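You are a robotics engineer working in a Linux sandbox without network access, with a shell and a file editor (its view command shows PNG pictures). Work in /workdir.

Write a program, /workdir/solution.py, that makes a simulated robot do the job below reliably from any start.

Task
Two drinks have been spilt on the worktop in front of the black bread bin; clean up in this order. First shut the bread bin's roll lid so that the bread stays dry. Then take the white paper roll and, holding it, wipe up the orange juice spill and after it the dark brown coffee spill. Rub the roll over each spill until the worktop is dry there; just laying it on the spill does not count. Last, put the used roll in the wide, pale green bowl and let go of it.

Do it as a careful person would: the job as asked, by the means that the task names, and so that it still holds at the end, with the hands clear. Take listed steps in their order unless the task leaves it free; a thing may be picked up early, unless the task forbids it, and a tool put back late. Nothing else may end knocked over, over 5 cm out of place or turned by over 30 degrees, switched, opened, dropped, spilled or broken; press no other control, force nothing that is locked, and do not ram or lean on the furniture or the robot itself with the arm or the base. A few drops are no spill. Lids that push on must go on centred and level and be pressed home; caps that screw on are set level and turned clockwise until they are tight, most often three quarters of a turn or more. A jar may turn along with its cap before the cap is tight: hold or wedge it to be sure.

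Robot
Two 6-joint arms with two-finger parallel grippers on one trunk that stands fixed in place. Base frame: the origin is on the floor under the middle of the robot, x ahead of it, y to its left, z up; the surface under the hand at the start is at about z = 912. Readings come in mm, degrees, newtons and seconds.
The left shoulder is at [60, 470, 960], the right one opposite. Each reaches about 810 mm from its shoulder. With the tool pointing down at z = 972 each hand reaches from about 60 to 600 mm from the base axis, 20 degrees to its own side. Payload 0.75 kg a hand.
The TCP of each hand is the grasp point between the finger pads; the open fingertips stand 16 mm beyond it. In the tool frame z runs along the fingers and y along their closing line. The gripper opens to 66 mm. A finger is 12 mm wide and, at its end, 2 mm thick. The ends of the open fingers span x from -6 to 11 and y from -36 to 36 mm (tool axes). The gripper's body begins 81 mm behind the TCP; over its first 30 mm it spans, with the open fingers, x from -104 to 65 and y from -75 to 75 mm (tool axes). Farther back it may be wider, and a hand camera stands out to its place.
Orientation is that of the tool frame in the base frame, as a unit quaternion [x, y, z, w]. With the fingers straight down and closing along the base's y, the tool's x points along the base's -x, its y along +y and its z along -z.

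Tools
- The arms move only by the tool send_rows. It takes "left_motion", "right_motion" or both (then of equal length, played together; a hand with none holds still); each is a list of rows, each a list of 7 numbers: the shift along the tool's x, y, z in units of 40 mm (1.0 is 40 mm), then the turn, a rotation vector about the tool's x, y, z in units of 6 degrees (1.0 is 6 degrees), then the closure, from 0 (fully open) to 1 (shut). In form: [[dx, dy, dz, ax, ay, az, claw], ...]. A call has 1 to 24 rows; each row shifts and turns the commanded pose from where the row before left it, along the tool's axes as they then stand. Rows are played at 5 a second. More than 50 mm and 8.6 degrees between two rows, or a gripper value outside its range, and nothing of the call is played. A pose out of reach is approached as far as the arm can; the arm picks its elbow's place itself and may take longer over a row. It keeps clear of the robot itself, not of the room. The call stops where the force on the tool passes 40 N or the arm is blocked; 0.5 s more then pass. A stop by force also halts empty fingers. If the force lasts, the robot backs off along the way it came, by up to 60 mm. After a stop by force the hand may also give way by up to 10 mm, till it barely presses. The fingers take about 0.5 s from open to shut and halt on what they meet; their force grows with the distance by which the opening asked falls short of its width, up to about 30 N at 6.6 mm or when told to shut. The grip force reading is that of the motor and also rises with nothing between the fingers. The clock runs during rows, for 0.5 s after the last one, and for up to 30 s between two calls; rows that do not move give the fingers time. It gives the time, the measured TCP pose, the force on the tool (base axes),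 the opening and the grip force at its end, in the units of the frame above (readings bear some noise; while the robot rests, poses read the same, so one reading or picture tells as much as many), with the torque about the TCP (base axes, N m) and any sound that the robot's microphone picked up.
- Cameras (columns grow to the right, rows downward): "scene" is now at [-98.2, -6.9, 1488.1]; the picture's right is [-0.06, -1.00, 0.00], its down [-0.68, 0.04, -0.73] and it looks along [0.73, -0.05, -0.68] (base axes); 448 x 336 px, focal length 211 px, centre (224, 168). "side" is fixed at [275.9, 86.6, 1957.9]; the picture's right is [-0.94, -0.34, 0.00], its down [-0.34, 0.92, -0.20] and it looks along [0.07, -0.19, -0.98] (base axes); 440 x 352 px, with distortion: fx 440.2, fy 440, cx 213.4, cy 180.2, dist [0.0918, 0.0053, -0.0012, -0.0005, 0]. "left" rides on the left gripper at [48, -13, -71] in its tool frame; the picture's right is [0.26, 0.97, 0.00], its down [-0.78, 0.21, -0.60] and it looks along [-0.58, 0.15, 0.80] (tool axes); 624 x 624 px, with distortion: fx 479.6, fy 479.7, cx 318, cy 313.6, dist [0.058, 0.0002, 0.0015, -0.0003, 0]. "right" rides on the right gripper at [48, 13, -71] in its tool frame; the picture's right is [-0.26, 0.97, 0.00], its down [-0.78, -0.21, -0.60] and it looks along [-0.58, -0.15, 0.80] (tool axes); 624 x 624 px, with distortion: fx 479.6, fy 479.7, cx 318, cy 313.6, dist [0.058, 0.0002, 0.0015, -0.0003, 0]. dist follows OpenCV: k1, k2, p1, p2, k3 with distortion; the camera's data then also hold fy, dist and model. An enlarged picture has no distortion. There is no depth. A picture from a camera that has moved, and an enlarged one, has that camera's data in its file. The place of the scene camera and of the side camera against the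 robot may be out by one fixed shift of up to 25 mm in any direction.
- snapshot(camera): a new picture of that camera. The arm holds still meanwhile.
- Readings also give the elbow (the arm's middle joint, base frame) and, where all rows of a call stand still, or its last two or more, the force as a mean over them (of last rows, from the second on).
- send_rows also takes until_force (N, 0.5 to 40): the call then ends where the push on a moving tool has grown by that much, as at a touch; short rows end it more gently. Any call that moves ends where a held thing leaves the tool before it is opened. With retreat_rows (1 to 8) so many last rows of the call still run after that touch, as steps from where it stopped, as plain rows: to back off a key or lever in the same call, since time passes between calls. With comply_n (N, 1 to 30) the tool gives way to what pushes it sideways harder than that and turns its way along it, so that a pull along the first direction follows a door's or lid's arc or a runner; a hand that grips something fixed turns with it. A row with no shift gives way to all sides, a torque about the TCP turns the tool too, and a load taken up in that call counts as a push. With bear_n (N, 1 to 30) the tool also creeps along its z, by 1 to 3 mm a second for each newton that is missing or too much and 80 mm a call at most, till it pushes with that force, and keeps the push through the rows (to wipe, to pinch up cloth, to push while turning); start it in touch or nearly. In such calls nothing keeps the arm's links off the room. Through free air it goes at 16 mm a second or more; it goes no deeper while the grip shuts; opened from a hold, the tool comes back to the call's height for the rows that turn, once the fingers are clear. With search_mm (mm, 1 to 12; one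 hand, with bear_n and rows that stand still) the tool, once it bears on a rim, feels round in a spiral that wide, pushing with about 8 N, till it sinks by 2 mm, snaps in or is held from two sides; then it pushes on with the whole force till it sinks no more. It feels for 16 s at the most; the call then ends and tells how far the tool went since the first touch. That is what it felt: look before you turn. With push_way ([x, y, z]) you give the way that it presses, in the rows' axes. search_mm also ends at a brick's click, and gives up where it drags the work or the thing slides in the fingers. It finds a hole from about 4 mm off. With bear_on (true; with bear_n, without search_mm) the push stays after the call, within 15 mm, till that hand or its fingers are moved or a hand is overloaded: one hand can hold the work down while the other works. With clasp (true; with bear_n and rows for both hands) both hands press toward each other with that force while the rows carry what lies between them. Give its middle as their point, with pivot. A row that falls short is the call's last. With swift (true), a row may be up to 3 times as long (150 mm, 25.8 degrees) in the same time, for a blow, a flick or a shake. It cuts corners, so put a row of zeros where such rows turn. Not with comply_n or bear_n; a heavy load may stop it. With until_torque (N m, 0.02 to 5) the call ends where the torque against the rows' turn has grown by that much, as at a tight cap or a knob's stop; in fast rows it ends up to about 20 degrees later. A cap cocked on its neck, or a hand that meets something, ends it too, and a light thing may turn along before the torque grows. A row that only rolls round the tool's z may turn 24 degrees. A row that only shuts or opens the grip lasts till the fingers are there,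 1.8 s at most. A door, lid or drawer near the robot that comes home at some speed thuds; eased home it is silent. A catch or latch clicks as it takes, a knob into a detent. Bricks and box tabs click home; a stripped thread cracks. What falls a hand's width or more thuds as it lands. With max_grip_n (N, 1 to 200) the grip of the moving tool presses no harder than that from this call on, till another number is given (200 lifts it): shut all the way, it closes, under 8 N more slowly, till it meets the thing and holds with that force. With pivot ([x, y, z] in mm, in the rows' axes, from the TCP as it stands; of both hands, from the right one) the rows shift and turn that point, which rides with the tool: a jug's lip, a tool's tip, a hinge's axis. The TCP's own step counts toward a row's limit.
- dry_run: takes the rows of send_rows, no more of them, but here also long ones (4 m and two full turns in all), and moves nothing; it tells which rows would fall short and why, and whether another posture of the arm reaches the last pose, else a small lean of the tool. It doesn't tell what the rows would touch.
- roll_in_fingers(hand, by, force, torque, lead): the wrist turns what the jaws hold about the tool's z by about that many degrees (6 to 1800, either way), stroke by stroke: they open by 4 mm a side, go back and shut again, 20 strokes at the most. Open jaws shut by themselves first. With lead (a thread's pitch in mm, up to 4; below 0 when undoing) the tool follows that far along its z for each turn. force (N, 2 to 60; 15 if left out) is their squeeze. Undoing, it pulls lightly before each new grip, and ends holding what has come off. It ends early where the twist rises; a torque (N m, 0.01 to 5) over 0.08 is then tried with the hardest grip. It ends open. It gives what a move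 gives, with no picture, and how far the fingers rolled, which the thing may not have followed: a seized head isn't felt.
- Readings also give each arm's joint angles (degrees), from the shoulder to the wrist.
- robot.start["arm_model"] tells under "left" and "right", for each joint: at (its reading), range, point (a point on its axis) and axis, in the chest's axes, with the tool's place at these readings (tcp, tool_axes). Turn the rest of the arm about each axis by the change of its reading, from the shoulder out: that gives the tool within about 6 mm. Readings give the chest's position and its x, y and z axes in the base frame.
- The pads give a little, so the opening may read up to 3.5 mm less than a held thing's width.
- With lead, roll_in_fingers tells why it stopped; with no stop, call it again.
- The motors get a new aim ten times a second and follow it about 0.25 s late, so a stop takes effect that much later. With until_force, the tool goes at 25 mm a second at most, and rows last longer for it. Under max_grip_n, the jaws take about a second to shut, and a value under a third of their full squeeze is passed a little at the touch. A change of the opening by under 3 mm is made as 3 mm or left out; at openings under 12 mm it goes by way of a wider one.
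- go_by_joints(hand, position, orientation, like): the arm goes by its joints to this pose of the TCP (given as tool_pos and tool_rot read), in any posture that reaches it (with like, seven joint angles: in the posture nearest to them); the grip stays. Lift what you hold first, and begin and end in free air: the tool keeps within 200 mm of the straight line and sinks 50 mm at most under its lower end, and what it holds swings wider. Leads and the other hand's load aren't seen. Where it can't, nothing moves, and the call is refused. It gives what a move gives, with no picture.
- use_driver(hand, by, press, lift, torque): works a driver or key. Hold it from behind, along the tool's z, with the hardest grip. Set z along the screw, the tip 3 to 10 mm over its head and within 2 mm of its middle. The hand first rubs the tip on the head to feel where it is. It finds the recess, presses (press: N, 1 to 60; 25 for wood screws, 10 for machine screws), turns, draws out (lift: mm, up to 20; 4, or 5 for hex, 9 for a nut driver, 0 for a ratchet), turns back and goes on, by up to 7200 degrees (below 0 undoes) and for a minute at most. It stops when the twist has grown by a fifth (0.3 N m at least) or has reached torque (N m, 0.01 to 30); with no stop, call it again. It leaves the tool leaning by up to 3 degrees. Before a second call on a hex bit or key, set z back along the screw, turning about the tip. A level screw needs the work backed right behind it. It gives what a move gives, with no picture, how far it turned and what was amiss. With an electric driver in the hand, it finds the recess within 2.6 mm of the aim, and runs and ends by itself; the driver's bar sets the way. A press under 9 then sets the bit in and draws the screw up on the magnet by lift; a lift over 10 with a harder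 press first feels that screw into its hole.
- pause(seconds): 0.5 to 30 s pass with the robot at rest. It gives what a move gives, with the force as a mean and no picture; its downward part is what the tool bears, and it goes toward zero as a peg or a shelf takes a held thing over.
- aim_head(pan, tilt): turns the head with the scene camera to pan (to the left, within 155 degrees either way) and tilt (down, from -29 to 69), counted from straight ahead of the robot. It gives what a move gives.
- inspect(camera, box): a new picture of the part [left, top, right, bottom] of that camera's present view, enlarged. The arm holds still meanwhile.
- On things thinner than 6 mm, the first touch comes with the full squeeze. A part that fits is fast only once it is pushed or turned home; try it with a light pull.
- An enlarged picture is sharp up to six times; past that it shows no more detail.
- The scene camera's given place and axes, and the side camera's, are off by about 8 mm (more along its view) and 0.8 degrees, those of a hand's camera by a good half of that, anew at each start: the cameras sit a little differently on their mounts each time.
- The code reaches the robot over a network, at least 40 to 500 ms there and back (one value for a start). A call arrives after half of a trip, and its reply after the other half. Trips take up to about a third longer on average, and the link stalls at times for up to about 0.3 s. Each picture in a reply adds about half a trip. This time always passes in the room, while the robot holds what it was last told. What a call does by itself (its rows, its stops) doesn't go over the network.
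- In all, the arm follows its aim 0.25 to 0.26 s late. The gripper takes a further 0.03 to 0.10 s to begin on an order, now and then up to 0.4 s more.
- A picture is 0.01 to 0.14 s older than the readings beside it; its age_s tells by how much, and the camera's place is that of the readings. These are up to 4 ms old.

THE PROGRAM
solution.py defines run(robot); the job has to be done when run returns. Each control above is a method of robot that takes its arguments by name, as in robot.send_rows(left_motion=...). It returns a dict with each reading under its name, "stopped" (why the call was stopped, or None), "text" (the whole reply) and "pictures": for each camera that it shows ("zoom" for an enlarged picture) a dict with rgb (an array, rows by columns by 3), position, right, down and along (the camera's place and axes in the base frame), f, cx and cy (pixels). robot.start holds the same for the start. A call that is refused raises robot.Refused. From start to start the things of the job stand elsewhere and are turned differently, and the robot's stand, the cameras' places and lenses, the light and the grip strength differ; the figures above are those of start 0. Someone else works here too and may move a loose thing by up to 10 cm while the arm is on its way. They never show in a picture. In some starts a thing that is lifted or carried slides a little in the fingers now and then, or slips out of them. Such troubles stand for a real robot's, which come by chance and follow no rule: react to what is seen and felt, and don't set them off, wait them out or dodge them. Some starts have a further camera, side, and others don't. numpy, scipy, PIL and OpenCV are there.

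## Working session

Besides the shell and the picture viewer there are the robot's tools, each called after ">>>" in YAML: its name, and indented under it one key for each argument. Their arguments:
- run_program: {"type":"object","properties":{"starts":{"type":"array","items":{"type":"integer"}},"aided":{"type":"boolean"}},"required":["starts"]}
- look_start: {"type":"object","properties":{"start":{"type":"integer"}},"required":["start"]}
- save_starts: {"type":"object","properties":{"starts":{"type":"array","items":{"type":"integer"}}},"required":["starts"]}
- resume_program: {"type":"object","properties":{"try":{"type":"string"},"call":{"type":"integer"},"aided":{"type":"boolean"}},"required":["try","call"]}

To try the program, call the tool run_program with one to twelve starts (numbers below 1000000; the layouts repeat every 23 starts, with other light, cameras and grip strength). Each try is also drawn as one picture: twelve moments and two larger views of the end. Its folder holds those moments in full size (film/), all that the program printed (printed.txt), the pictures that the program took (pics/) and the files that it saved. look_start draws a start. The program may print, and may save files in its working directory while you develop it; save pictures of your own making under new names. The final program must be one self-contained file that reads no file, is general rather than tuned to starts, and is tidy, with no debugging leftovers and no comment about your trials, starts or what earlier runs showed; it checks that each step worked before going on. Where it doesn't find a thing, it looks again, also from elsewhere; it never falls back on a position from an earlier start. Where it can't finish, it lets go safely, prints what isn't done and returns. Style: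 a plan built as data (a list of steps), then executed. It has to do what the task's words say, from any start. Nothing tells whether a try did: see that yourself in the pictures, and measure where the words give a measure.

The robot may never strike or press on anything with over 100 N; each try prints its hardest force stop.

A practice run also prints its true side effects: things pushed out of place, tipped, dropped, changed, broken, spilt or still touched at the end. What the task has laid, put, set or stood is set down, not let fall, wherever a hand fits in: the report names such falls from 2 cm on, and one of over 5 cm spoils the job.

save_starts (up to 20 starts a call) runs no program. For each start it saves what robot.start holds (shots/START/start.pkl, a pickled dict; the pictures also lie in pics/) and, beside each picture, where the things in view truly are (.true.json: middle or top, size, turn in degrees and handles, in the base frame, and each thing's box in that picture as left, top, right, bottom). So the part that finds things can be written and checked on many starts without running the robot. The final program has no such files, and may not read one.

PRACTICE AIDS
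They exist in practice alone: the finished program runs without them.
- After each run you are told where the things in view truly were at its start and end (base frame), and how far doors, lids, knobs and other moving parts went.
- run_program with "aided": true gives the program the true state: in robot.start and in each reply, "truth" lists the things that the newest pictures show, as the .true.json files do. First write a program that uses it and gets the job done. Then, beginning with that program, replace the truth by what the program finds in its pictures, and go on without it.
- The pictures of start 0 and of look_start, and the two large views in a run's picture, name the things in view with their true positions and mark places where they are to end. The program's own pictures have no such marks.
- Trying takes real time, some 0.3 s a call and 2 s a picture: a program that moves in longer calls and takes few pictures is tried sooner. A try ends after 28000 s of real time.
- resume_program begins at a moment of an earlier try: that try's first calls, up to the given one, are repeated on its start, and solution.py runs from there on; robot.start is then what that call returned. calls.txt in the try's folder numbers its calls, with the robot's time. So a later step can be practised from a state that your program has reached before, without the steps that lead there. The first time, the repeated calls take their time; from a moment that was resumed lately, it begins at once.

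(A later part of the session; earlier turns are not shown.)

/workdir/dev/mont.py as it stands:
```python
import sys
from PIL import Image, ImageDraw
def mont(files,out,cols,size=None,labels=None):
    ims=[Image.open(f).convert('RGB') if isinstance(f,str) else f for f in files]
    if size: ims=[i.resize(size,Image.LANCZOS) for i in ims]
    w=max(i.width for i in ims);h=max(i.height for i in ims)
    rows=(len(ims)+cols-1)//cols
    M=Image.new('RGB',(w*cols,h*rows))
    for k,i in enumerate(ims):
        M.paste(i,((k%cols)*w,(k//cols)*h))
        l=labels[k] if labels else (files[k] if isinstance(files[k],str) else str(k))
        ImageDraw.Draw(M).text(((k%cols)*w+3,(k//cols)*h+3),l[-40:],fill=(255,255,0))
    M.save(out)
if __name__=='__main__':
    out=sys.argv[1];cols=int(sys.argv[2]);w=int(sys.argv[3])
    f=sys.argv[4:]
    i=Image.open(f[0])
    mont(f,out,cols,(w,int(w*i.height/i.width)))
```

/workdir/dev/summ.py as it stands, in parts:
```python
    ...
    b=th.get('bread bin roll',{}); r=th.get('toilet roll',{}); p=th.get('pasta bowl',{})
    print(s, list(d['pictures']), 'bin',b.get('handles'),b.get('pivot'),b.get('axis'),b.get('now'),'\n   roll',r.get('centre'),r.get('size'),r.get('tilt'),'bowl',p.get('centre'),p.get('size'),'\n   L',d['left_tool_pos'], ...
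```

View /workdir/dev/m1.png

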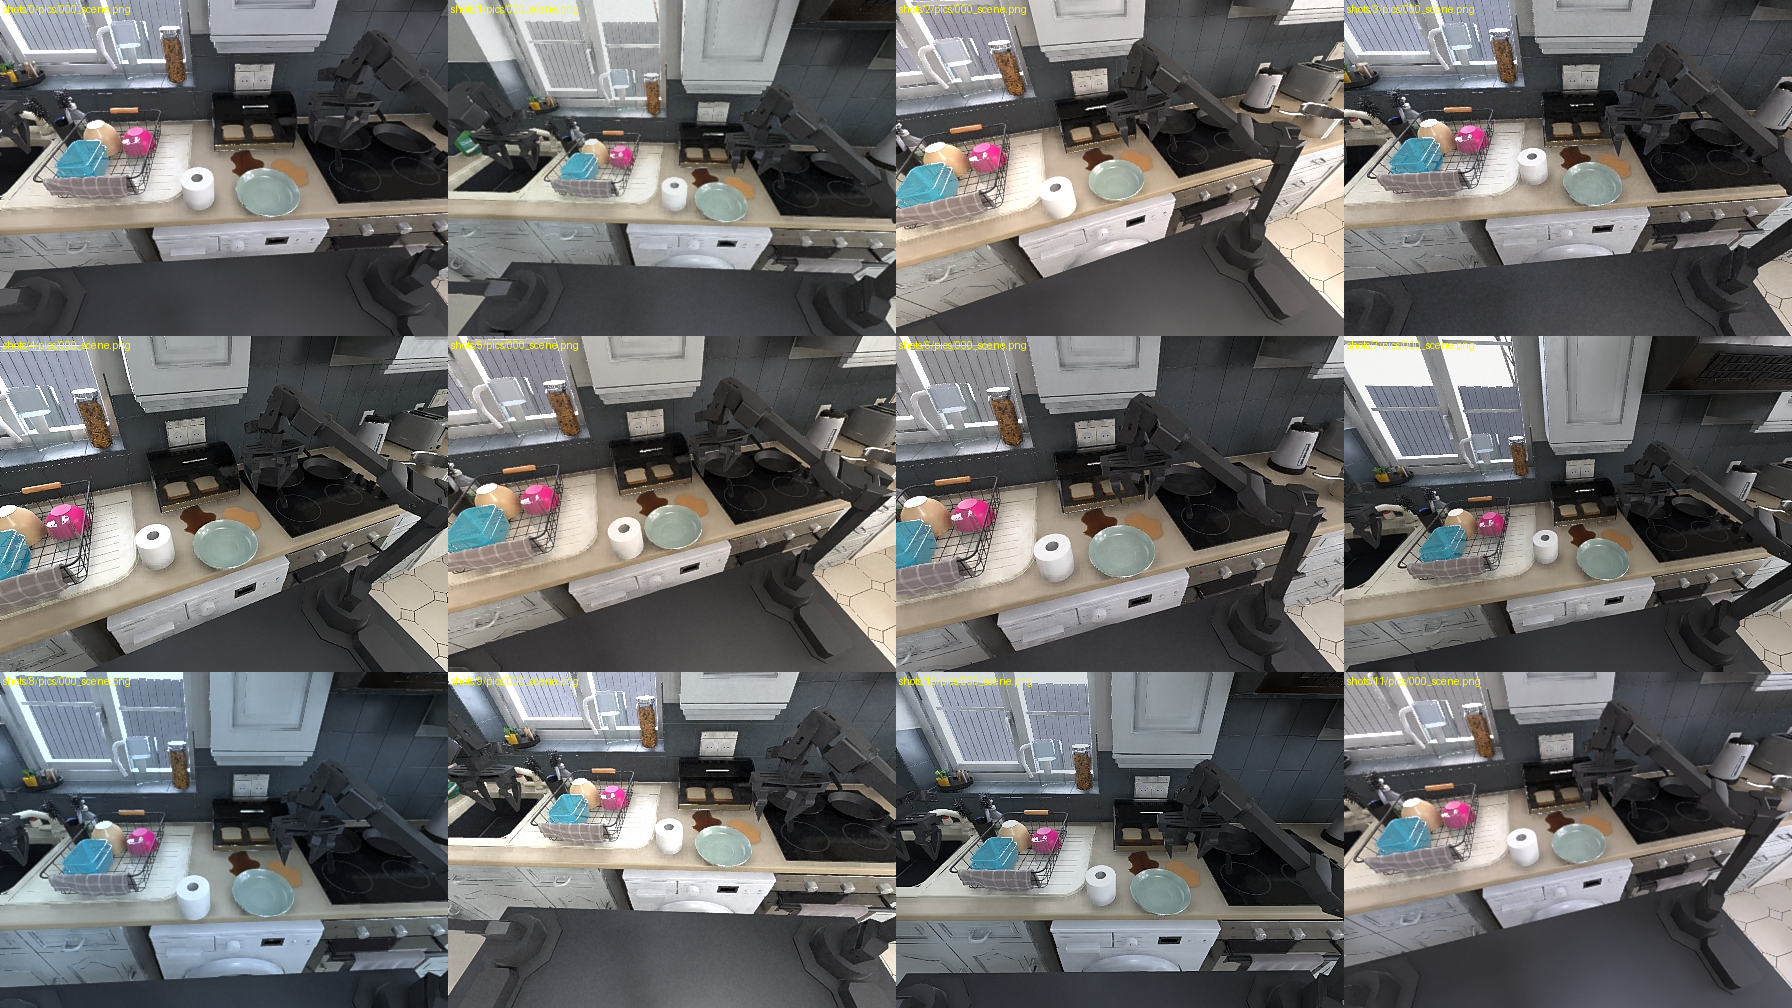

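View /workdir/dev/m2.png

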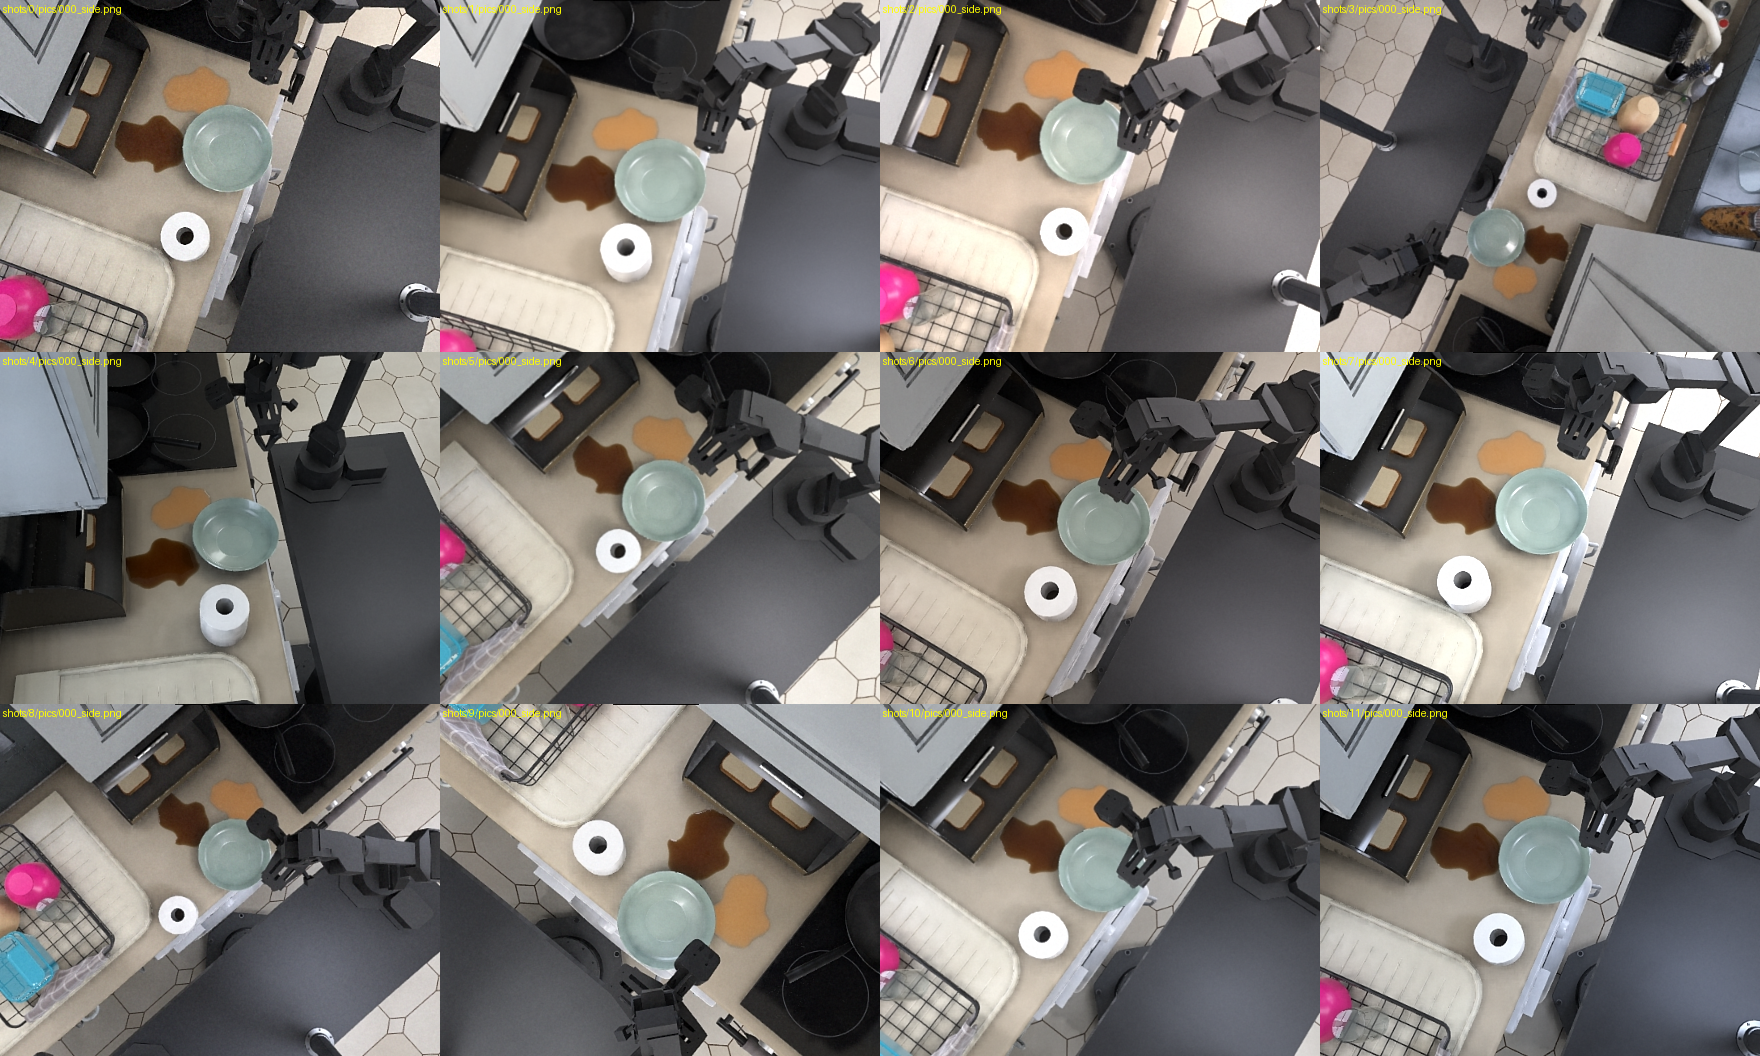

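View /workdir/dev/m3.png

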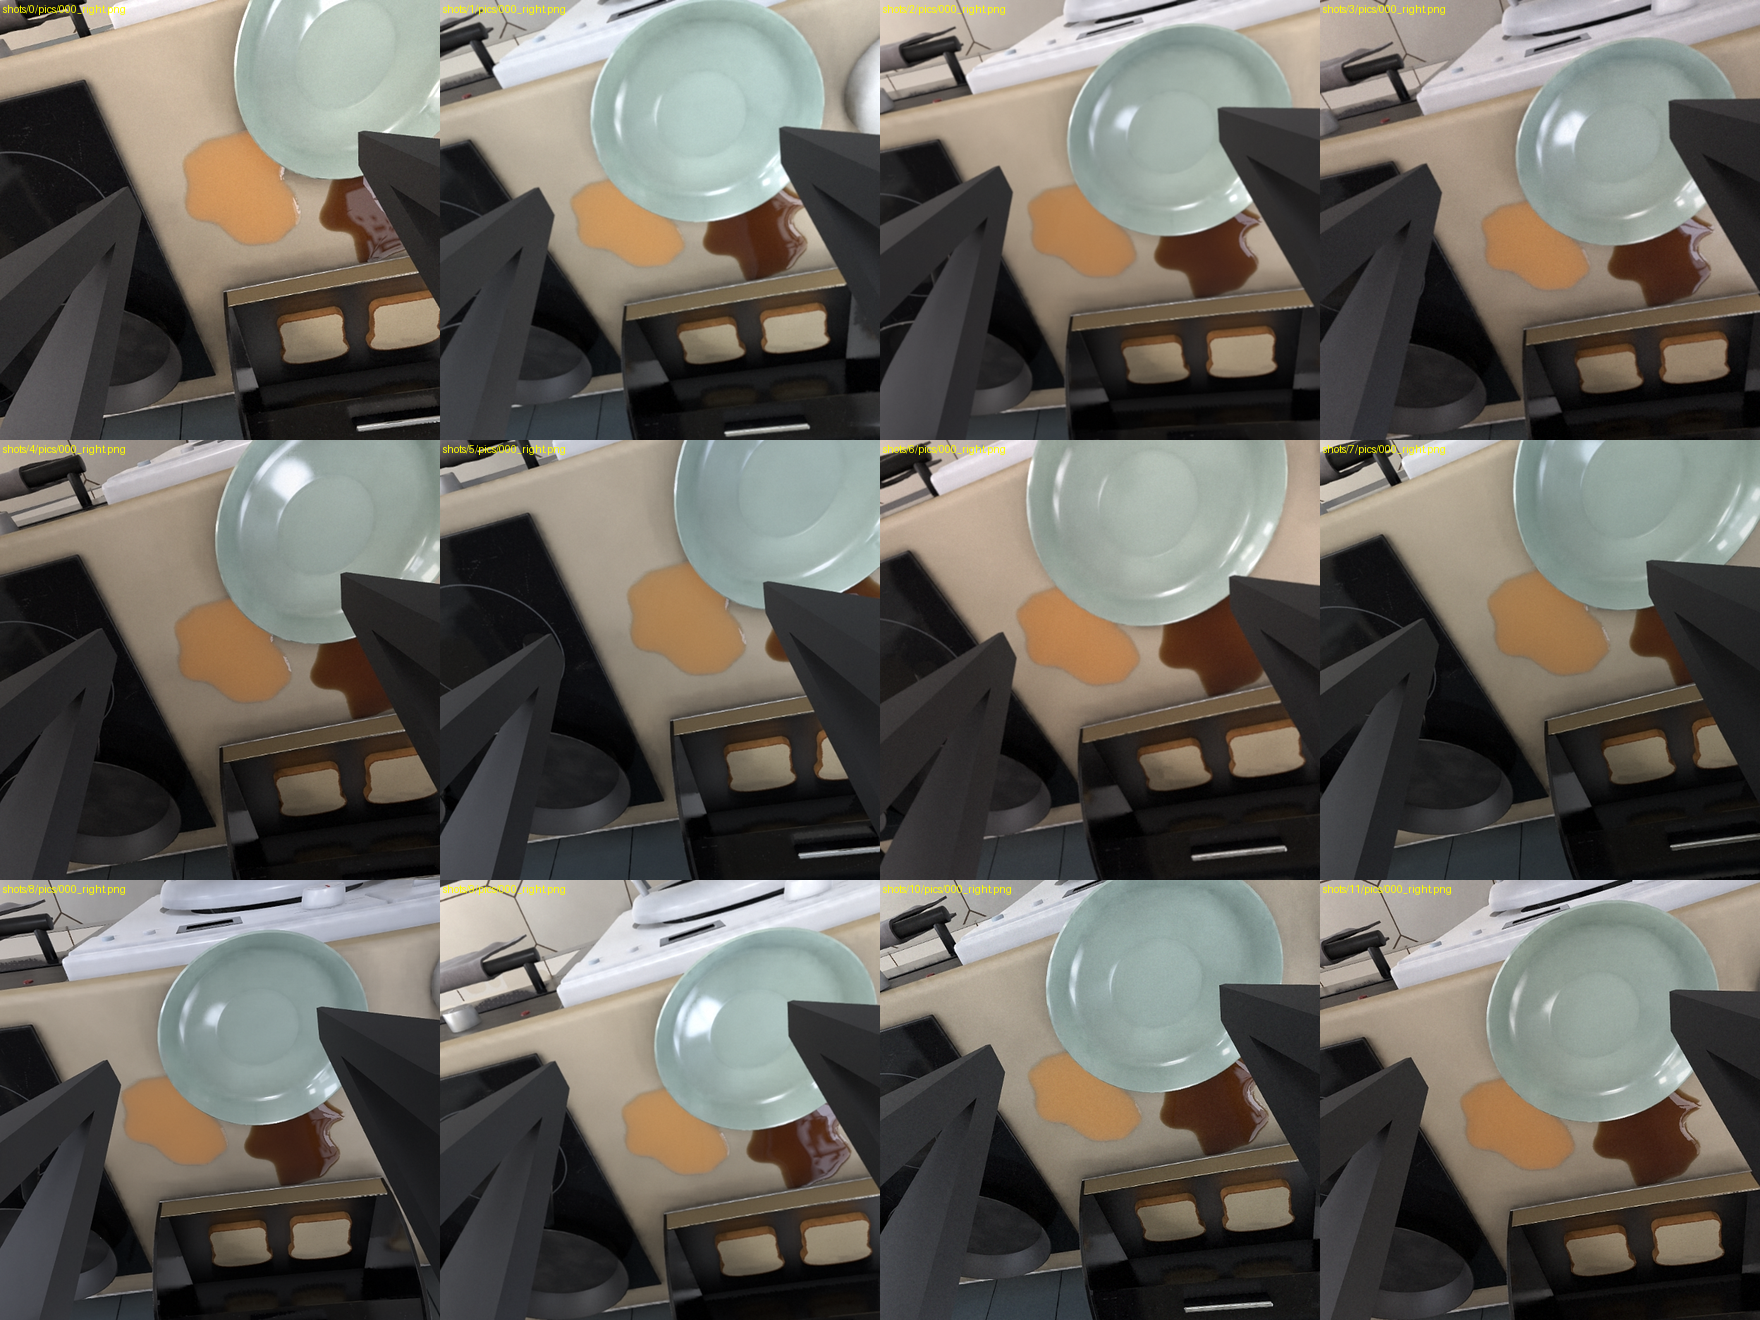

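```bash
cd /workdir; cat > dev/geo.py <<'E'
import numpy as np, cv2, pickle, json, glob
def project(cam,P):
    P=np.asarray(P,float); d=P-np.asarray(cam['position'])
    x=d@np.asarray(cam['right']);y=d@np.asarray(cam['down']);z=d@np.asarray(cam['along'])
    x=x/z;y=y/z
    if cam.get('dist') is not None:
        k1,k2,p1,p2,k3=cam['dist'];r2=x*x+y*y;g=1+k1*r2+k2*r2**2+k3*r2**3
        x,y=x*g+2*p1*x*y+p2*(r2+2*x*x),y*g+p1*(r2+2*y*y)+2*p2*x*y
    return np.stack([cam['cx']+cam['f']*x,cam['cy']+cam.get('fy',cam['f'])*y],-1)
def ortho(cam,z,x0=200,x1=850,y0=-400,y1=200,s=1.0):
    xs=np.arange(x1,x0,-s);ys=np.arange(y1,y0,-s)
    X,Y=np.meshgrid(xs,ys,indexing='ij')
    uv=project(cam,np.stack([X,Y,np.full_like(X,z)],-1)).astype(np.float32)
    im=cv2.remap(cam['rgb'],uv[...,0]-.5,uv[...,1]-.5,cv2.INTER_CUBIC)
    return im
def grid(im,x0=200,x1=850,y0=-400,y1=200,s=1.0,step=50):
    im=im.copy()
    for x in range(int(np.ceil(x0/step))*step,int(x1)+1,step):
        r=int((x1-x)/s); 
        im[min(r,im.shape[0]-1),::4]=(255,0,0); cv2.putText(im,str(x),(2,r-2),0,.35,(255,255,0))
    for y in range(int(np.ceil(y0/step))*step,int(y1)+1,step):
        c=int((y1-y)/s); im[::4,min(c,im.shape[1]-1)]=(255,0,0); cv2.putText(im,str(y),(c+2,10),0,.35,(255,255,0))
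    return im
def load(s):
    d=pickle.load(open(f'/workdir/shots/{s}/start.pkl','rb'))
    th={}
    for f in glob.glob(f'/workdir/shots/{s}/pics/*.true.json'):
        for t in json.load(open(f))['things']: th[t['name']]=t
    return d,th
def loadpic(p):
    from PIL import Image
    c=json.load(open(p[:-4]+'.json')); c['rgb']=np.array(Image.open(p).convert('RGB'))
    for k in ('position','right','down','along'): c[k]=np.array(c[k])
    return c
E
cat > dev/t1.py <<'E'
import sys; sys.path.insert(0,'dev')
from geo import *; from mont import mont; from PIL import Image
ims=[]
for s,c in [(0,'side'),(4,'side'),(9,'side'),(0,'scene'),(0,'right'),(9,'right')]:
    d,th=load(s)
    im=grid(ortho(d['pictures'][c],912))
    for n,r in(('pasta bowl',104),('toilet roll',52)):
        p=th[n]['centre']; cv2.circle(im,(int(200-p[1]),int(850-p[0])),r,(0,0,255))
    ims.append(Image.fromarray(im))
mont(ims,'dev/m1.png',3)
E
python3 dev/t1.py
```

```text
(no output)
```

View /workdir/dev/m1.png

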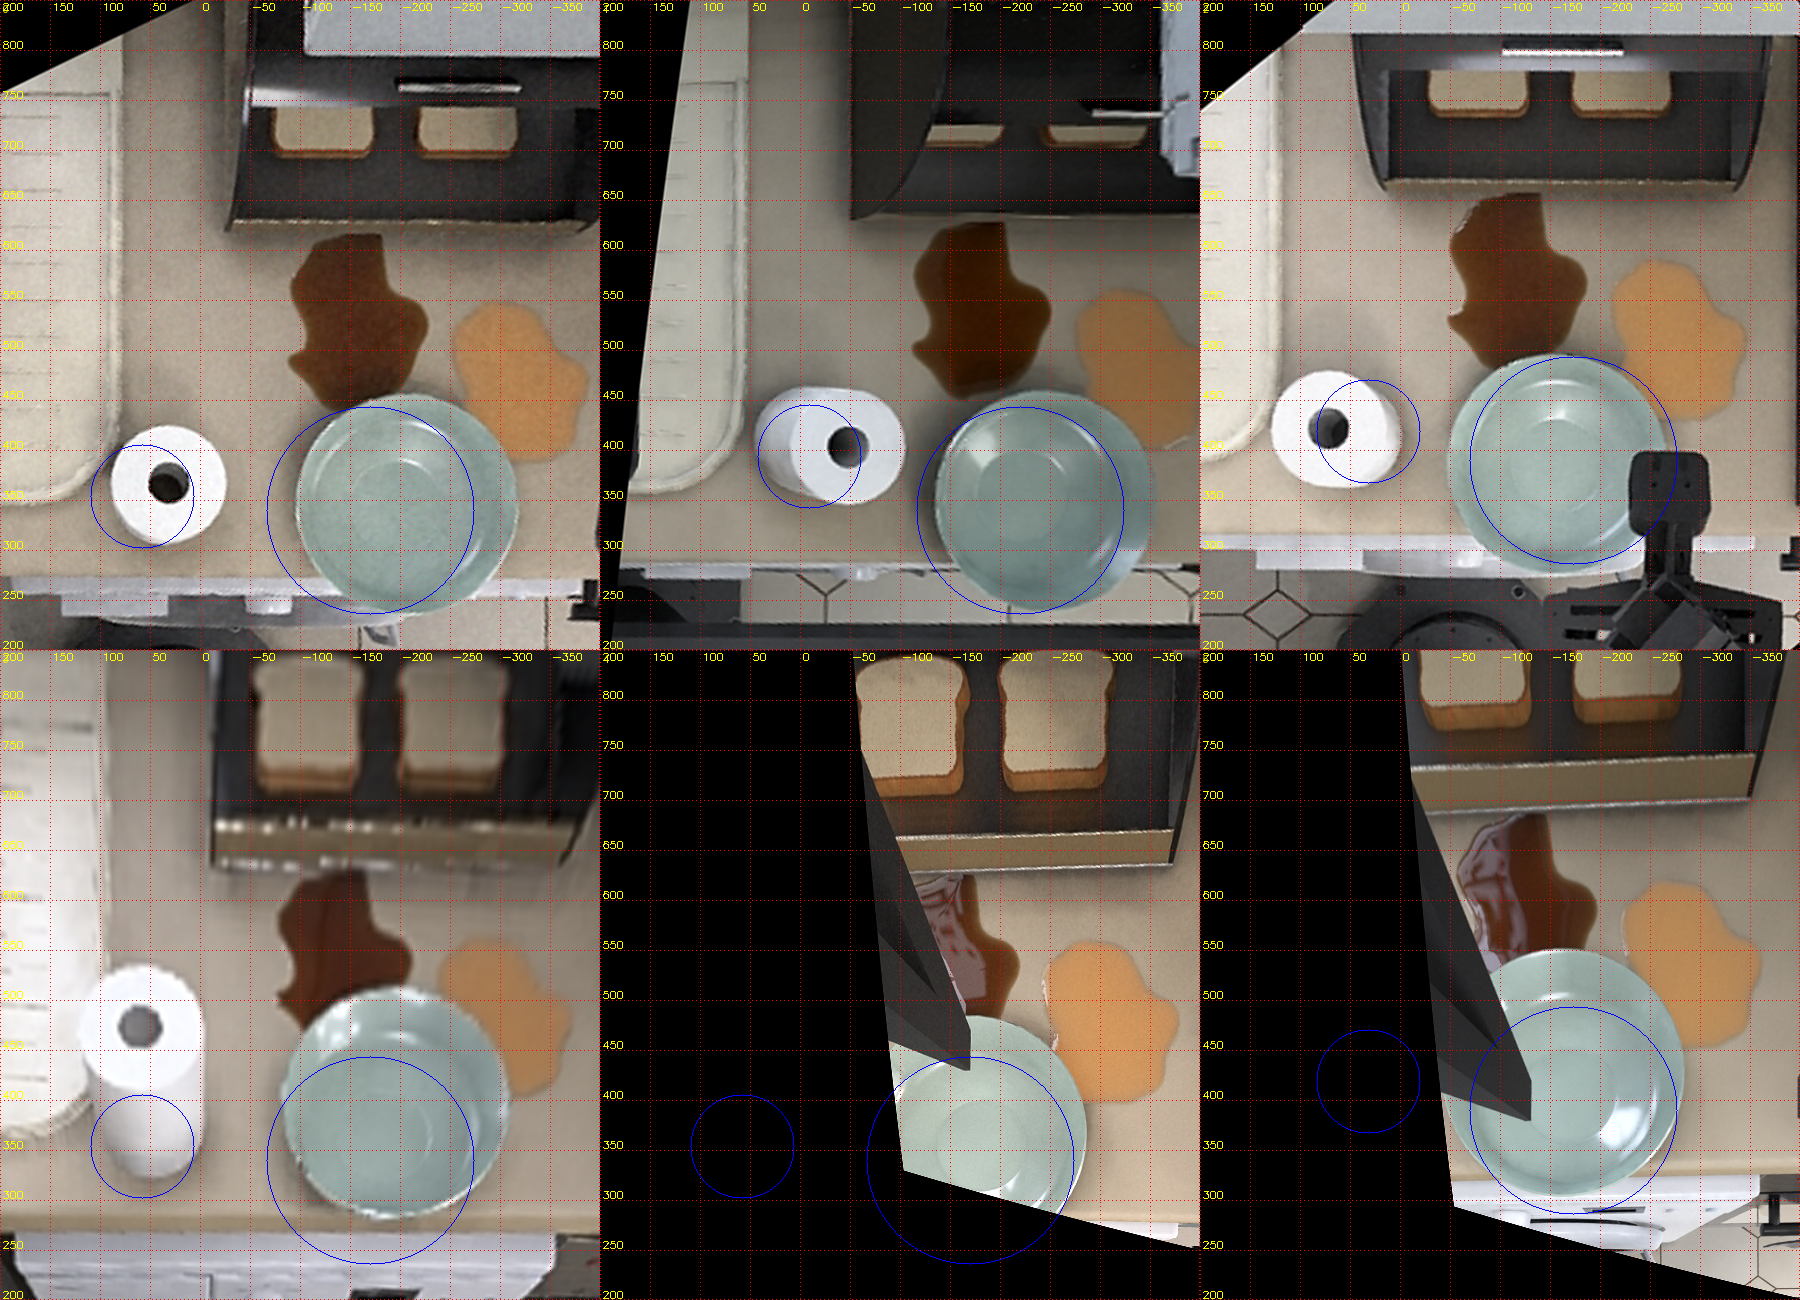

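```bash
cd /workdir; cat > dev/lib0.py <<'E'
import numpy as np, cv2, pickle, time
from scipy.spatial.transform import Rotation as Rot
np.set_printoptions(precision=1, suppress=True, linewidth=200)
def tool_R(az, tilt, roll=0):
    """az: heading of the fingers, tilt from straight down, roll about tool z"""
    R0=np.diag([-1.,1,-1])
    return Rot.from_euler('z',az,degrees=True).as_matrix()@Rot.from_euler('y',-tilt,degrees=True).as_matrix()@R0@Rot.from_euler('z',roll,degrees=True).as_matrix()
class Arm:
    def __init__(s,robot,side='right'):
        s.r=robot; s.side=side; s.last=robot.start; s.p,s.R=s.meas(); s.claw=0.; s.log=[]
    def meas(s):
        return np.array(s.last[s.side+'_tool_pos'],float), Rot.from_quat(s.last[s.side+'_tool_rot']).as_matrix()
    def rows_to(s,poses,step=30,turn=7,claw=None):
        rows=[]; p,R=s.p.copy(),s.R.copy(); c=s.claw if claw is None else claw
        for (p1,R1) in poses:
            p1=np.array(p1,float); R1=R if R1 is None else R1
            rv=Rot.from_matrix(R.T@R1).as_rotvec(degrees=True)
            n=max(1,int(np.ceil(max(np.linalg.norm(p1-p)/step,np.linalg.norm(rv)/turn))))
            d=(p1-p)/n; dR=Rot.from_rotvec(rv/n,degrees=True).as_matrix()
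            for i in range(n):
                rows.append(list(R.T@d/40)+list(rv/n/6)+[c]); p=p+d; R=R@dR
        return rows,p,R
    def go(s,poses,step=30,turn=7,claw=None,tag='',**kw):
        rows,p,R=s.rows_to(poses,step,turn,claw)
        for i in range(0,len(rows),24):
            s.last=s.r.send_rows(**{s.side+'_motion':[[float(v) for v in r] for r in rows[i:i+24]]},**kw)
            if s.last['stopped']: break
        s.p,s.R=p,R
        if claw is not None: s.claw=claw
        s.show(tag); return s.last
    def show(s,tag=''):
        p,R=s.meas(); L=s.last
        print(tag,'t',L['clock'],'cmd',s.p,'err',p-s.p,'rot err',Rot.from_matrix(R@s.R.T).as_rotvec(degrees=True),'F',L[s.side+'_wrist_force'],'gap',L[s.side+'_finger_gap'],L[s.side+'_grasp_force'],'J',L[s.side+'_joint angles'],'STOP '+str(L['stopped']) if L['stopped'] else '', 'pics',list(L.get('pictures',{})))
E
cat > dev/e1.py <<'E'
def run(robot):
    a=Arm(robot)
    print(robot.start.keys())
    r=robot.inspect(camera='scene',box=[200,80,312,164]); print(r['text']); print(r.get('truth'))
    for i in range(3):
        r=a.go([(a.p,None)],tag='zero')
    print(r['text'])
    p0=a.p.copy()
    a.go([(p0+[100,0,0],None)],tag='fwd'); a.go([(a.p,None)],tag='zero')
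    a.go([(p0,None)],tag='back'); a.go([(a.p,None)],tag='zero')
    a.go([([420,-250,1200],tool_R(20,45,0))],tag='tilt')
    robot.snapshot(camera='right')
    a.go([([420,-250,1200],tool_R(20,45,90))],tag='roll90')
    robot.snapshot(camera='right')
    robot.inspect(camera='scene',box=[200,20,448,206])
    rows,_,_=a.rows_to([([700,-250,1100],tool_R(20,45,90))],step=100,turn=30)
    print(robot.dry_run(right_motion=[[float(v) for v in r] for r in rows]))
    a.go([([420,-250,1200],tool_R(20,45,170))],tag='roll170')
    robot.snapshot(camera='right')
    robot.inspect(camera='scene',box=[200,20,448,206])
    a.go([([580,-220,1150],tool_R(15,70,170))],tag='near')
    r=robot.snapshot(camera='right'); print(r['text']); print(r.get('truth'))
    robot.inspect(camera='scene',box=[200,60,348,171])
    robot.inspect(camera='side',box=[0,0,220,176])
E
cat dev/lib0.py dev/e1.py > solution.py
```

```text
(no output)
```

>>> run_program:
  starts: [0]
  aided: true

```text
start 0: the program ran to its end; ended at 18 s after 21 calls; force stops 0; side effects: toilet roll4 was laid on the spill, not wiped over it; picture: runs/003_start0/film.png
truly, at the start (base frame, mm): bread bin roll middle [772.0, -175.0, 1076.0], turned to 48.0 degrees (shut 0.0, open 68.0); toilet roll middle [354.0, 58.0, 962.0], turned -164.0 degrees; pasta bowl4 top [340.0, -170.0, 919.0], turned 0.0 degrees; checked tea towel middle [368.0, 390.0, 982.0], its own corners [[377.0, 264.0, 931.0], [393.0, 476.0, 920.0], [349.0, 515.0, 969.0], [361.0, 284.0, 941.0]], 25% lying open; pasta bowl middle [340.0, -170.0, 935.0], turned 0.0 degrees; food tub middle [485.0, 463.0, 978.0], turned 0.0 degrees; food tub middle [485.0, 465.0, 961.0], turned 0.0 degrees; glass middle [538.0, 303.0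, 978.0], turned 0.0 degrees; dish rack middle [577.0, 395.0, 976.0], turned 0.0 degrees; mixing bowl middle [650.0, 467.0, 983.0], turned 0.0 degrees; dish brush middle [677.0, 645.0, 1030.0], turned 1.0 degrees; bowl middle [650.0, 322.0, 964.0], turned 0.0 degrees
truly, at the end (base frame, mm): bread bin roll middle [772.0, -175.0, 1076.0], turned to 48.0 degrees (shut 0.0, open 68.0); toilet roll middle [354.0, 58.0, 962.0], turned -164.0 degrees; pasta bowl4 top [340.0, -170.0, 919.0], turned 0.0 degrees; checked tea towel middle [368.0, 390.0, 982.0], its own corners [[377.0, 264.0, 931.0], [393.0, 476.0, 920.0], [349.0, 515.0, 969.0], [361.0, 284.0, 941.0]], 25% lying open; food tub middle [485.0, 463.0, 978.0], turned 0.0 degrees; food tub middle [485.0, 465.0, 961.0], turned 0.0 degrees; pasta bowl middle [340.0, -170.0, 935.0], turned 0.0 degrees; glass middle [538.0, 303.0, 978.0], turned 0.0 degrees; bread bin middle [739.0, -175.0, 1005.0], turned -90.0 degrees; dish rack middle [577.0, 395.0, 976.0], turned 0.0 degrees; slice of bread middle [739.0, -235.0, 925.0]; mixing bowl middle [650.0, 467.0, 983.0], turned 0.0 degrees; slice of bread middle [739.0, -95.0, 925.0]; dish brush middle [677.0, 645.0, 1030.0], turned 1.0 degrees; large frying pan middle [592.0, -530.0, 954.0], turned 154.0 degrees; bowl middle [650.0, 322.0, 964.0], turned 0.0 degrees
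truly, parts that move: bread bin roll turns from 0 (shut) to 68 (open) degrees: 48 at the start, 48 to 48 on the way, 48 at the end; right wall socket switch turns from -7 (shut) to 7 (open) degrees: 7 at the start, 7 to 7 on the way, 7 at the end; left wall socket switch turns from -7 (shut) to 7 (open) degrees: 7 at the start, 7 to 7 on the way, 7 at the end
100.0], 'yaw': -164.0, 'tilt': 0, 'foot_top_z': [912.0, 1012.0]}, {'name': 'pasta bowl4', 'top': [340.0, -170.0, 919.0], 'size': [95.0, 95.0], 'yaw': 0.0}, {'name': 'checked tea towel', 'centre': [368.0, 390.0, 982.0], 'corners': [[371.0, 513.0, 1003.0], [349.0, 515.0, 969.0], [354.0, 274.0, 1023.0], [377.0, 264.0, 931.0]], 'top_z': 1025.0, 'own_corners': [[377.0, 264.0, 931.0], [393.0, 476.0, 920.0], [349.0, 515.0, 969.0], [361.0, 284.0, 941.0]], 'lies_open': 0.25}, {'name': 'food tub', 'centre': [485.0, 463.0, 978.0], 'size': [146.0, 101.0, 100.0], 'yaw': 0.0, 'tilt': 1, 'foot_top_z': [927.0, 1029.0]}, {'name': 'food tub', 'centre': [485.0, 465.0, 961.0], 'size': [160.0, 115.0, 75.0], 'yaw': 0.0, 'tilt': 1, 'foot_top_z': [923.0, 1000.0]}, {'name': 'pasta bowl', 'centre': [340.0, -170.0, 935.0], 'size': [210.0, 205.0, 47.0], 'yaw': 0.0, 'tilt': 0, 'foot_top_z': [912.0, 959.0]}, {'name': 'glass', 'centre': [538.0, 303.0, 978.0], 'size': [72.0, 70.0, 110.0], 'yaw': 0.0, 'tilt': 176, 'foot_top_z': [920.0, 1036.0]}, {'name': 'bread bin', 'centre': [739.0, -175.0, 1005.0], 'size': [350.0, 262.0, 187.0], 'yaw': -90.0, 'tilt': 0, 'foot_top_z': [912.0, 1099.0]}, {'name': 'dish rack', 'centre': [577.0, 395.0, 976.0], 'size': [446.0, 335.0, 120.0], 'yaw': 0.0, 'tilt': 0, 'foot_top_z': [914.0, 1037.0], 'handles': [[789.0, 395.0, 1026.0]]}, {'name': 'slice of bread', 'centre': [739.0, -235.0, 925.0], 'corners': [[788.0, -188.0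, 925.0], [686.0, -192.0, 929.0], [688.0, -281.0, 928.0], [785.0, -286.0, 928.0]], 'top_z': 931.0}, {'name': 'right wall socket switch', 'centre': [866.0, -228.0, 1174.0], 'handles': [[865.0, -228.0, 1166.0]], 'moves': 'turns', 'axis': [0.0, -1.0, 0.0], 'pivot': [867.0, -228.0, 1174.0], 'now': 7.0, 'shut_open': [-7.0, 7.0]}, {'name': 'mixing bowl', 'centre': [650.0, 467.0, 983.0], 'size': [140.0, 136.0, 115.0], 'yaw': 0.0, 'tilt': 179, 'foot_top_z': [924.0, 1041.0]}, {'name': 'left wall socket switch', 'centre': [866.0, -168.0, 1174.0], 'handles': [[865.0, -168.0, 1166.0]], 'moves': 'turns', 'axis': [0.0, -1.0, 0.0], 'pivot': [867.0, -168.0, 1174.0], 'now': 7.0, 'shut_open': [-7.0, 7.0]}, {'name': 'slice of bread', 'centre': [739.0, -95.0, 925.0], 'corners': [[788.0, -48.0, 925.0], [686.0, -52.0, 929.0], [688.0, -141.0, 928.0], [785.0, -146.0, 928.0]], 'top_z': 931.0}, {'name': 'dish brush', 'centre': [677.0, 645.0, 1030.0], 'size': [42.0, 42.0, 225.0], 'yaw': 1.0, 'tilt': 16, 'foot_top_z': [914.0, 1146.0], 'handles': [[675.0, 646.0, 1037.0]]}]
```

```bash
cd /workdir; ls runs/003_start0 runs/003_start0/pics runs/003_start0/film; cut -c1-600 runs/003_start0/printed.txt; cut -c1-150 runs/003_start0/calls.txt
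```

```text
runs/003_start0:
calls.txt
film
film.png
pics
printed.txt
solution.py

runs/003_start0/film:
00_0s.png
01_0s.png
02_6s.png
03_6s.png
04_6s.png
05_13s.png
06_13s.png
07_18s.png
08_18s.png
09_18s.png
10_18s.png
11_18s.png

runs/003_start0/pics:
000_left.json
000_left.png
000_right.json
000_right.png
000_scene.json
000_scene.png
000_side.json
000_side.png
001_zoom.json
001_zoom.png
011_right.json
011_right.png
014_right.json
014_right.png
015_zoom.json
015_zoom.png
018_right.json
018_right.png
019_zoom.json
019_zoom.png
021_right.json
021_right.png
022_zoom.json
022_zoom.png
024_zoom.json
024_zoom.png
dict_keys(['stopped', 'text', 'clock', 'left_tool_pos', 'left_tool_rot', 'left_wrist_force', 'left_wrist_torque', 'left_finger_gap', 'left_grasp_force', 'left_joint angles', 'left_elbow', 'right_tool_pos', 'right_tool_rot', 'right_wrist_force', 'right_wrist_torque', 'right_finger_gap', 'right_grasp_force', 'right_joint angles', 'right_elbow', 'chest position', 'chest axes', 'head pan, tilt', 'truth', 'pictures', 'arm_model'])
4.00 times; it has an f, cx and cy of its own
[{'name': 'bread bin roll', 'centre': [772.0, -175.0, 1076.0], 'handles': [[677.0, -175.0, 1083.0]], 'moves': 'turns', 'axis': [0.0, 1.0, 0.0], 'pivot': [765.0, -175.0, 942.0], 'now': 48.0, 'shut_open': [0.0, 68.0]}, {'name': 'toilet roll', 'centre': [354.0, 58.0, 962.0], 'size': [104.0, 104.0, 100.0], 'yaw': -164.0, 'tilt': 0, 'foot_top_z': [912.0, 1012.0]}, {'name': 'pasta bowl4', 'top': [340.0, -170.0, 919.0], 'size': [95.0, 95.0], 'yaw': 0.0}, {'name': 'checked tea towel', 'centre': [368.0, 390.0, 982.0], 'corners': [[371.0, 513.0, 1003.0], [349.0, 515.0, 969.0], [354.0, 274.0, 1023.0], [3
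zero t 0.9 cmd [ 308.6 -283.4 1189.8] err [-0.3 -0.2  0.2] rot err [0. 0. 0.] F [-6.2, -4.3, -11.2] gap 65.9 0.1 J [36.9, -3.7, 0.0, 68.8, -0.1, 115.5, 36.9]  pics []
zero t 1.8 cmd [ 308.6 -283.4 1189.8] err [-0.2 -0.3  0.2] rot err [-0.1 -0.   0. ] F [-1.9, -0.2, -0.2] gap 65.9 0.1 J [36.9, -3.7, 0.0, 68.8, -0.1, 115.5, 36.9]  pics []
zero t 2.6 cmd [ 308.6 -283.4 1189.8] err [-0.2 -0.3  0.2] rot err [-0.1  0.1  0. ] F [-0.9, 0.0, 0.2] gap 65.9 0.0 J [36.9, -3.7, 0.0, 68.8, -0.1, 115.5, 36.9]  pics []
clock: 2.6
left_tool_pos: [300.3, 470.1, 1187.0]
left_tool_rot: [0.001, 1.0, -0.001, -0.004]
left_wrist_force: [-1.2, 0.0, -3.0]
left_mean force: [-1.38, -0.12, -2.55]
left_wrist_torque: [0.01, -0.3, -0.01]
left_finger_gap: 65.9
left_grasp_force: 0.1
left_joint angles: [-0.1, -17.2, 0.0, 83.1, 0.1, 114.6, -0.2]
left_elbow: [28.1, 470.0, 1264.0]
right_tool_pos: [308.4, -283.7, 1190.0]
right_tool_rot: [0.0, 1.0, -0.004, -0.004]
right_wrist_force: [-0.9, 0.0, 0.2]
right_mean force: [-0.72, -0.18, -0.46]
right_wrist_torque: [0.04, -0.01, -0.03]
right_finger_gap: 65.9
right_grasp_force: 0.0
right_joint angles: [36.9, -3.7, 0.0, 68.8, -0.1, 115.5, 36.9]
right_elbow: [92.1, -446.0, 1263.1]
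right joints allow a turn about the tool's z of: [130.0, -210.0]
chest position: [-0.1, 0.0, 959.9]
chest axes: [[1.0, 0.0, 0.0], [0.0, 1.0, 0.0], [0.0, 0.0, 1.0]]
head pan, tilt: [-3.6, 42.8]
fwd t 4.0 cmd [ 408.6 -283.4 1189.8] err [-0.6 -2.2  1.9] rot err [-0.1  0.1 -0.1] F [-19.7, -10.1, -21.3] gap 65.9 0.0 J [28.0, 16.5, 0.0, 41.1, -0.1, 123.0, 27.9]  pics []
zero t 4.8 cmd [ 408.6 -283.4 1189.8] err [-0.1 -2.1  2.7] rot err [-0.  -0.  -0.1] F [-21.6, -9.8, -21.3] gap 65.9 0.1 J [27.9, 16.8, 0.0, 40.4, -0.1, 123.3, 27.9]  pics []
back t 6.2 cmd [ 308.6 -283.4 1189.8] err [ 5.   1.4 -4.2] rot err [-0.7  0.8 -0.1] F [13.7, 8.6, 14.4] gap 65.9 0.0 J [36.6, -2.3, 0.0, 68.0, -0.1, 115.8, 36.6]  pics []
zero t 7.0 cmd [ 308.6 -283.4 1189.8] err [ 4.6  1.2 -4.2] rot err [-0.7  0.9 -0.1] F [14.8, 9.6, 14.3] gap 65.9 0.0 J [36.7, -2.4, 0.0, 68.2, -0.1, 115.8, 36.6]  pics []
tilt t 9.2 cmd [ 420. -250. 1200.] err [ 1.1  2.8 -5.8] rot err [-0.5  1.2  0.1] F [11.4, 9.3, 11.5] gap 65.9 0.0 J [37.2, -11.3, 0.0, 87.3, -13.4, 62.3, 18.7]  pics []
roll90 t 12.6 cmd [ 420. -250. 1200.] err [ 1.9  2.4 -6.7] rot err [-0.8  0.6  0.3] F [4.8, 4.4, 0.1] gap 65.9 0.2 J [37.2, -11.5, 0.0, 87.9, -13.6, 61.5, 108.4]  pics []
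{'stopped': None, 'text': 'every row is in reach', 'every row is in reach': '', 'truth': [{'name': 'bread bin roll', 'centre': [772.0, -175.0, 1076.0], 'handles': [[677.0, -175.0, 1083.0]], 'moves': 'turns', 'axis': [0.0, 1.0, 0.0], 'pivot': [765.0, -175.0, 942.0], 'now': 48.0, 'shut_open': [0.0, 68.0]}, {'name': 'toilet roll', 'centre': [354.0, 58.0, 962.0], 'size': [104.0, 104.0, 100.0], 'yaw': -164.0, 'tilt': 0, 'foot_top_z': [912.0, 1012.0]}, {'name': 'pasta bowl4', 'top': [340.0, -170.0, 919.0], 'size': [95.0, 95.0], 'yaw': 0.0}, {'name': 'checked tea towel', 'centre': [368.0, 390.0, 982.
roll170 t 15.8 cmd [ 420. -250. 1200.] err [ 1.9  1.4 -7. ] rot err [-8.8 -2.2  9.3] F [3.5, 3.0, -0.8] gap 65.9 0.0 J [36.8, -11.6, 0.0, 87.9, -13.0, 61.5, 175.5]  pics []
near t 17.3 cmd [ 580. -220. 1150.] err [-112.1  -18.7   41.8] rot err [-14.2  12.5  11.7] F [0.4, 2.0, 8.2] gap 65.9 0.1 J [33.6, -8.7, 0.0, 90.1, -13.2, 46.2, 175.5]  pics []
taken
[{'name': 'bread bin roll', 'centre': [772.0, -175.0, 1076.0], 'handles': [[677.0, -175.0, 1083.0]], 'moves': 'turns', 'axis': [0.0, 1.0, 0.0], 'pivot': [765.0, -175.0, 942.0], 'now': 48.0, 'shut_open': [0.0, 68.0]}, {'name': 'toilet roll', 'centre': [354.0, 58.0, 962.0], 'size': [104.0, 104.0, 100.0], 'yaw': -164.0, 'tilt': 0, 'foot_top_z': [912.0, 1012.0]}, {'name': 'pasta bowl4', 'top': [340.0, -170.0, 919.0], 'size': [95.0, 95.0], 'yaw': 0.0}, {'name': 'checked tea towel', 'centre': [368.0, 390.0, 982.0], 'corners': [[371.0, 513.0, 1003.0], [349.0, 515.0, 969.0], [354.0, 274.0, 1023.0], [3
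1 0.1 s inspect
2 0.9 s send_rows
3 1.8 s send_rows
4 2.6 s send_rows
5 4.0 s send_rows
6 4.8 s send_rows
7 6.2 s send_rows
8 7.0 s send_rows
9 9.2 s send_rows
10 9.3 s snapshot
11 12.6 s send_rows
12 12.7 s snapshot
13 12.8 s inspect
14 13.0 s dry_run
15 15.8 s send_rows
16 15.9 s snapshot
17 16.1 s inspect
18 17.3 s send_rows
19 17.4 s snapshot
20 17.6 s inspect
21 17.8 s inspect
```

```bash
cd /workdir; P=runs/003_start0/pics; python3 -c "
import sys; sys.path.insert(0,'dev')
from mont import mont
P='$P/'
mont([P+x+'.png' for x in '001_zoom 011_right 014_right 015_zoom 018_right 019_zoom 021_right 022_zoom 024_zoom'.split()],'dev/m1.png',3)"
```

```text
(no output)
```

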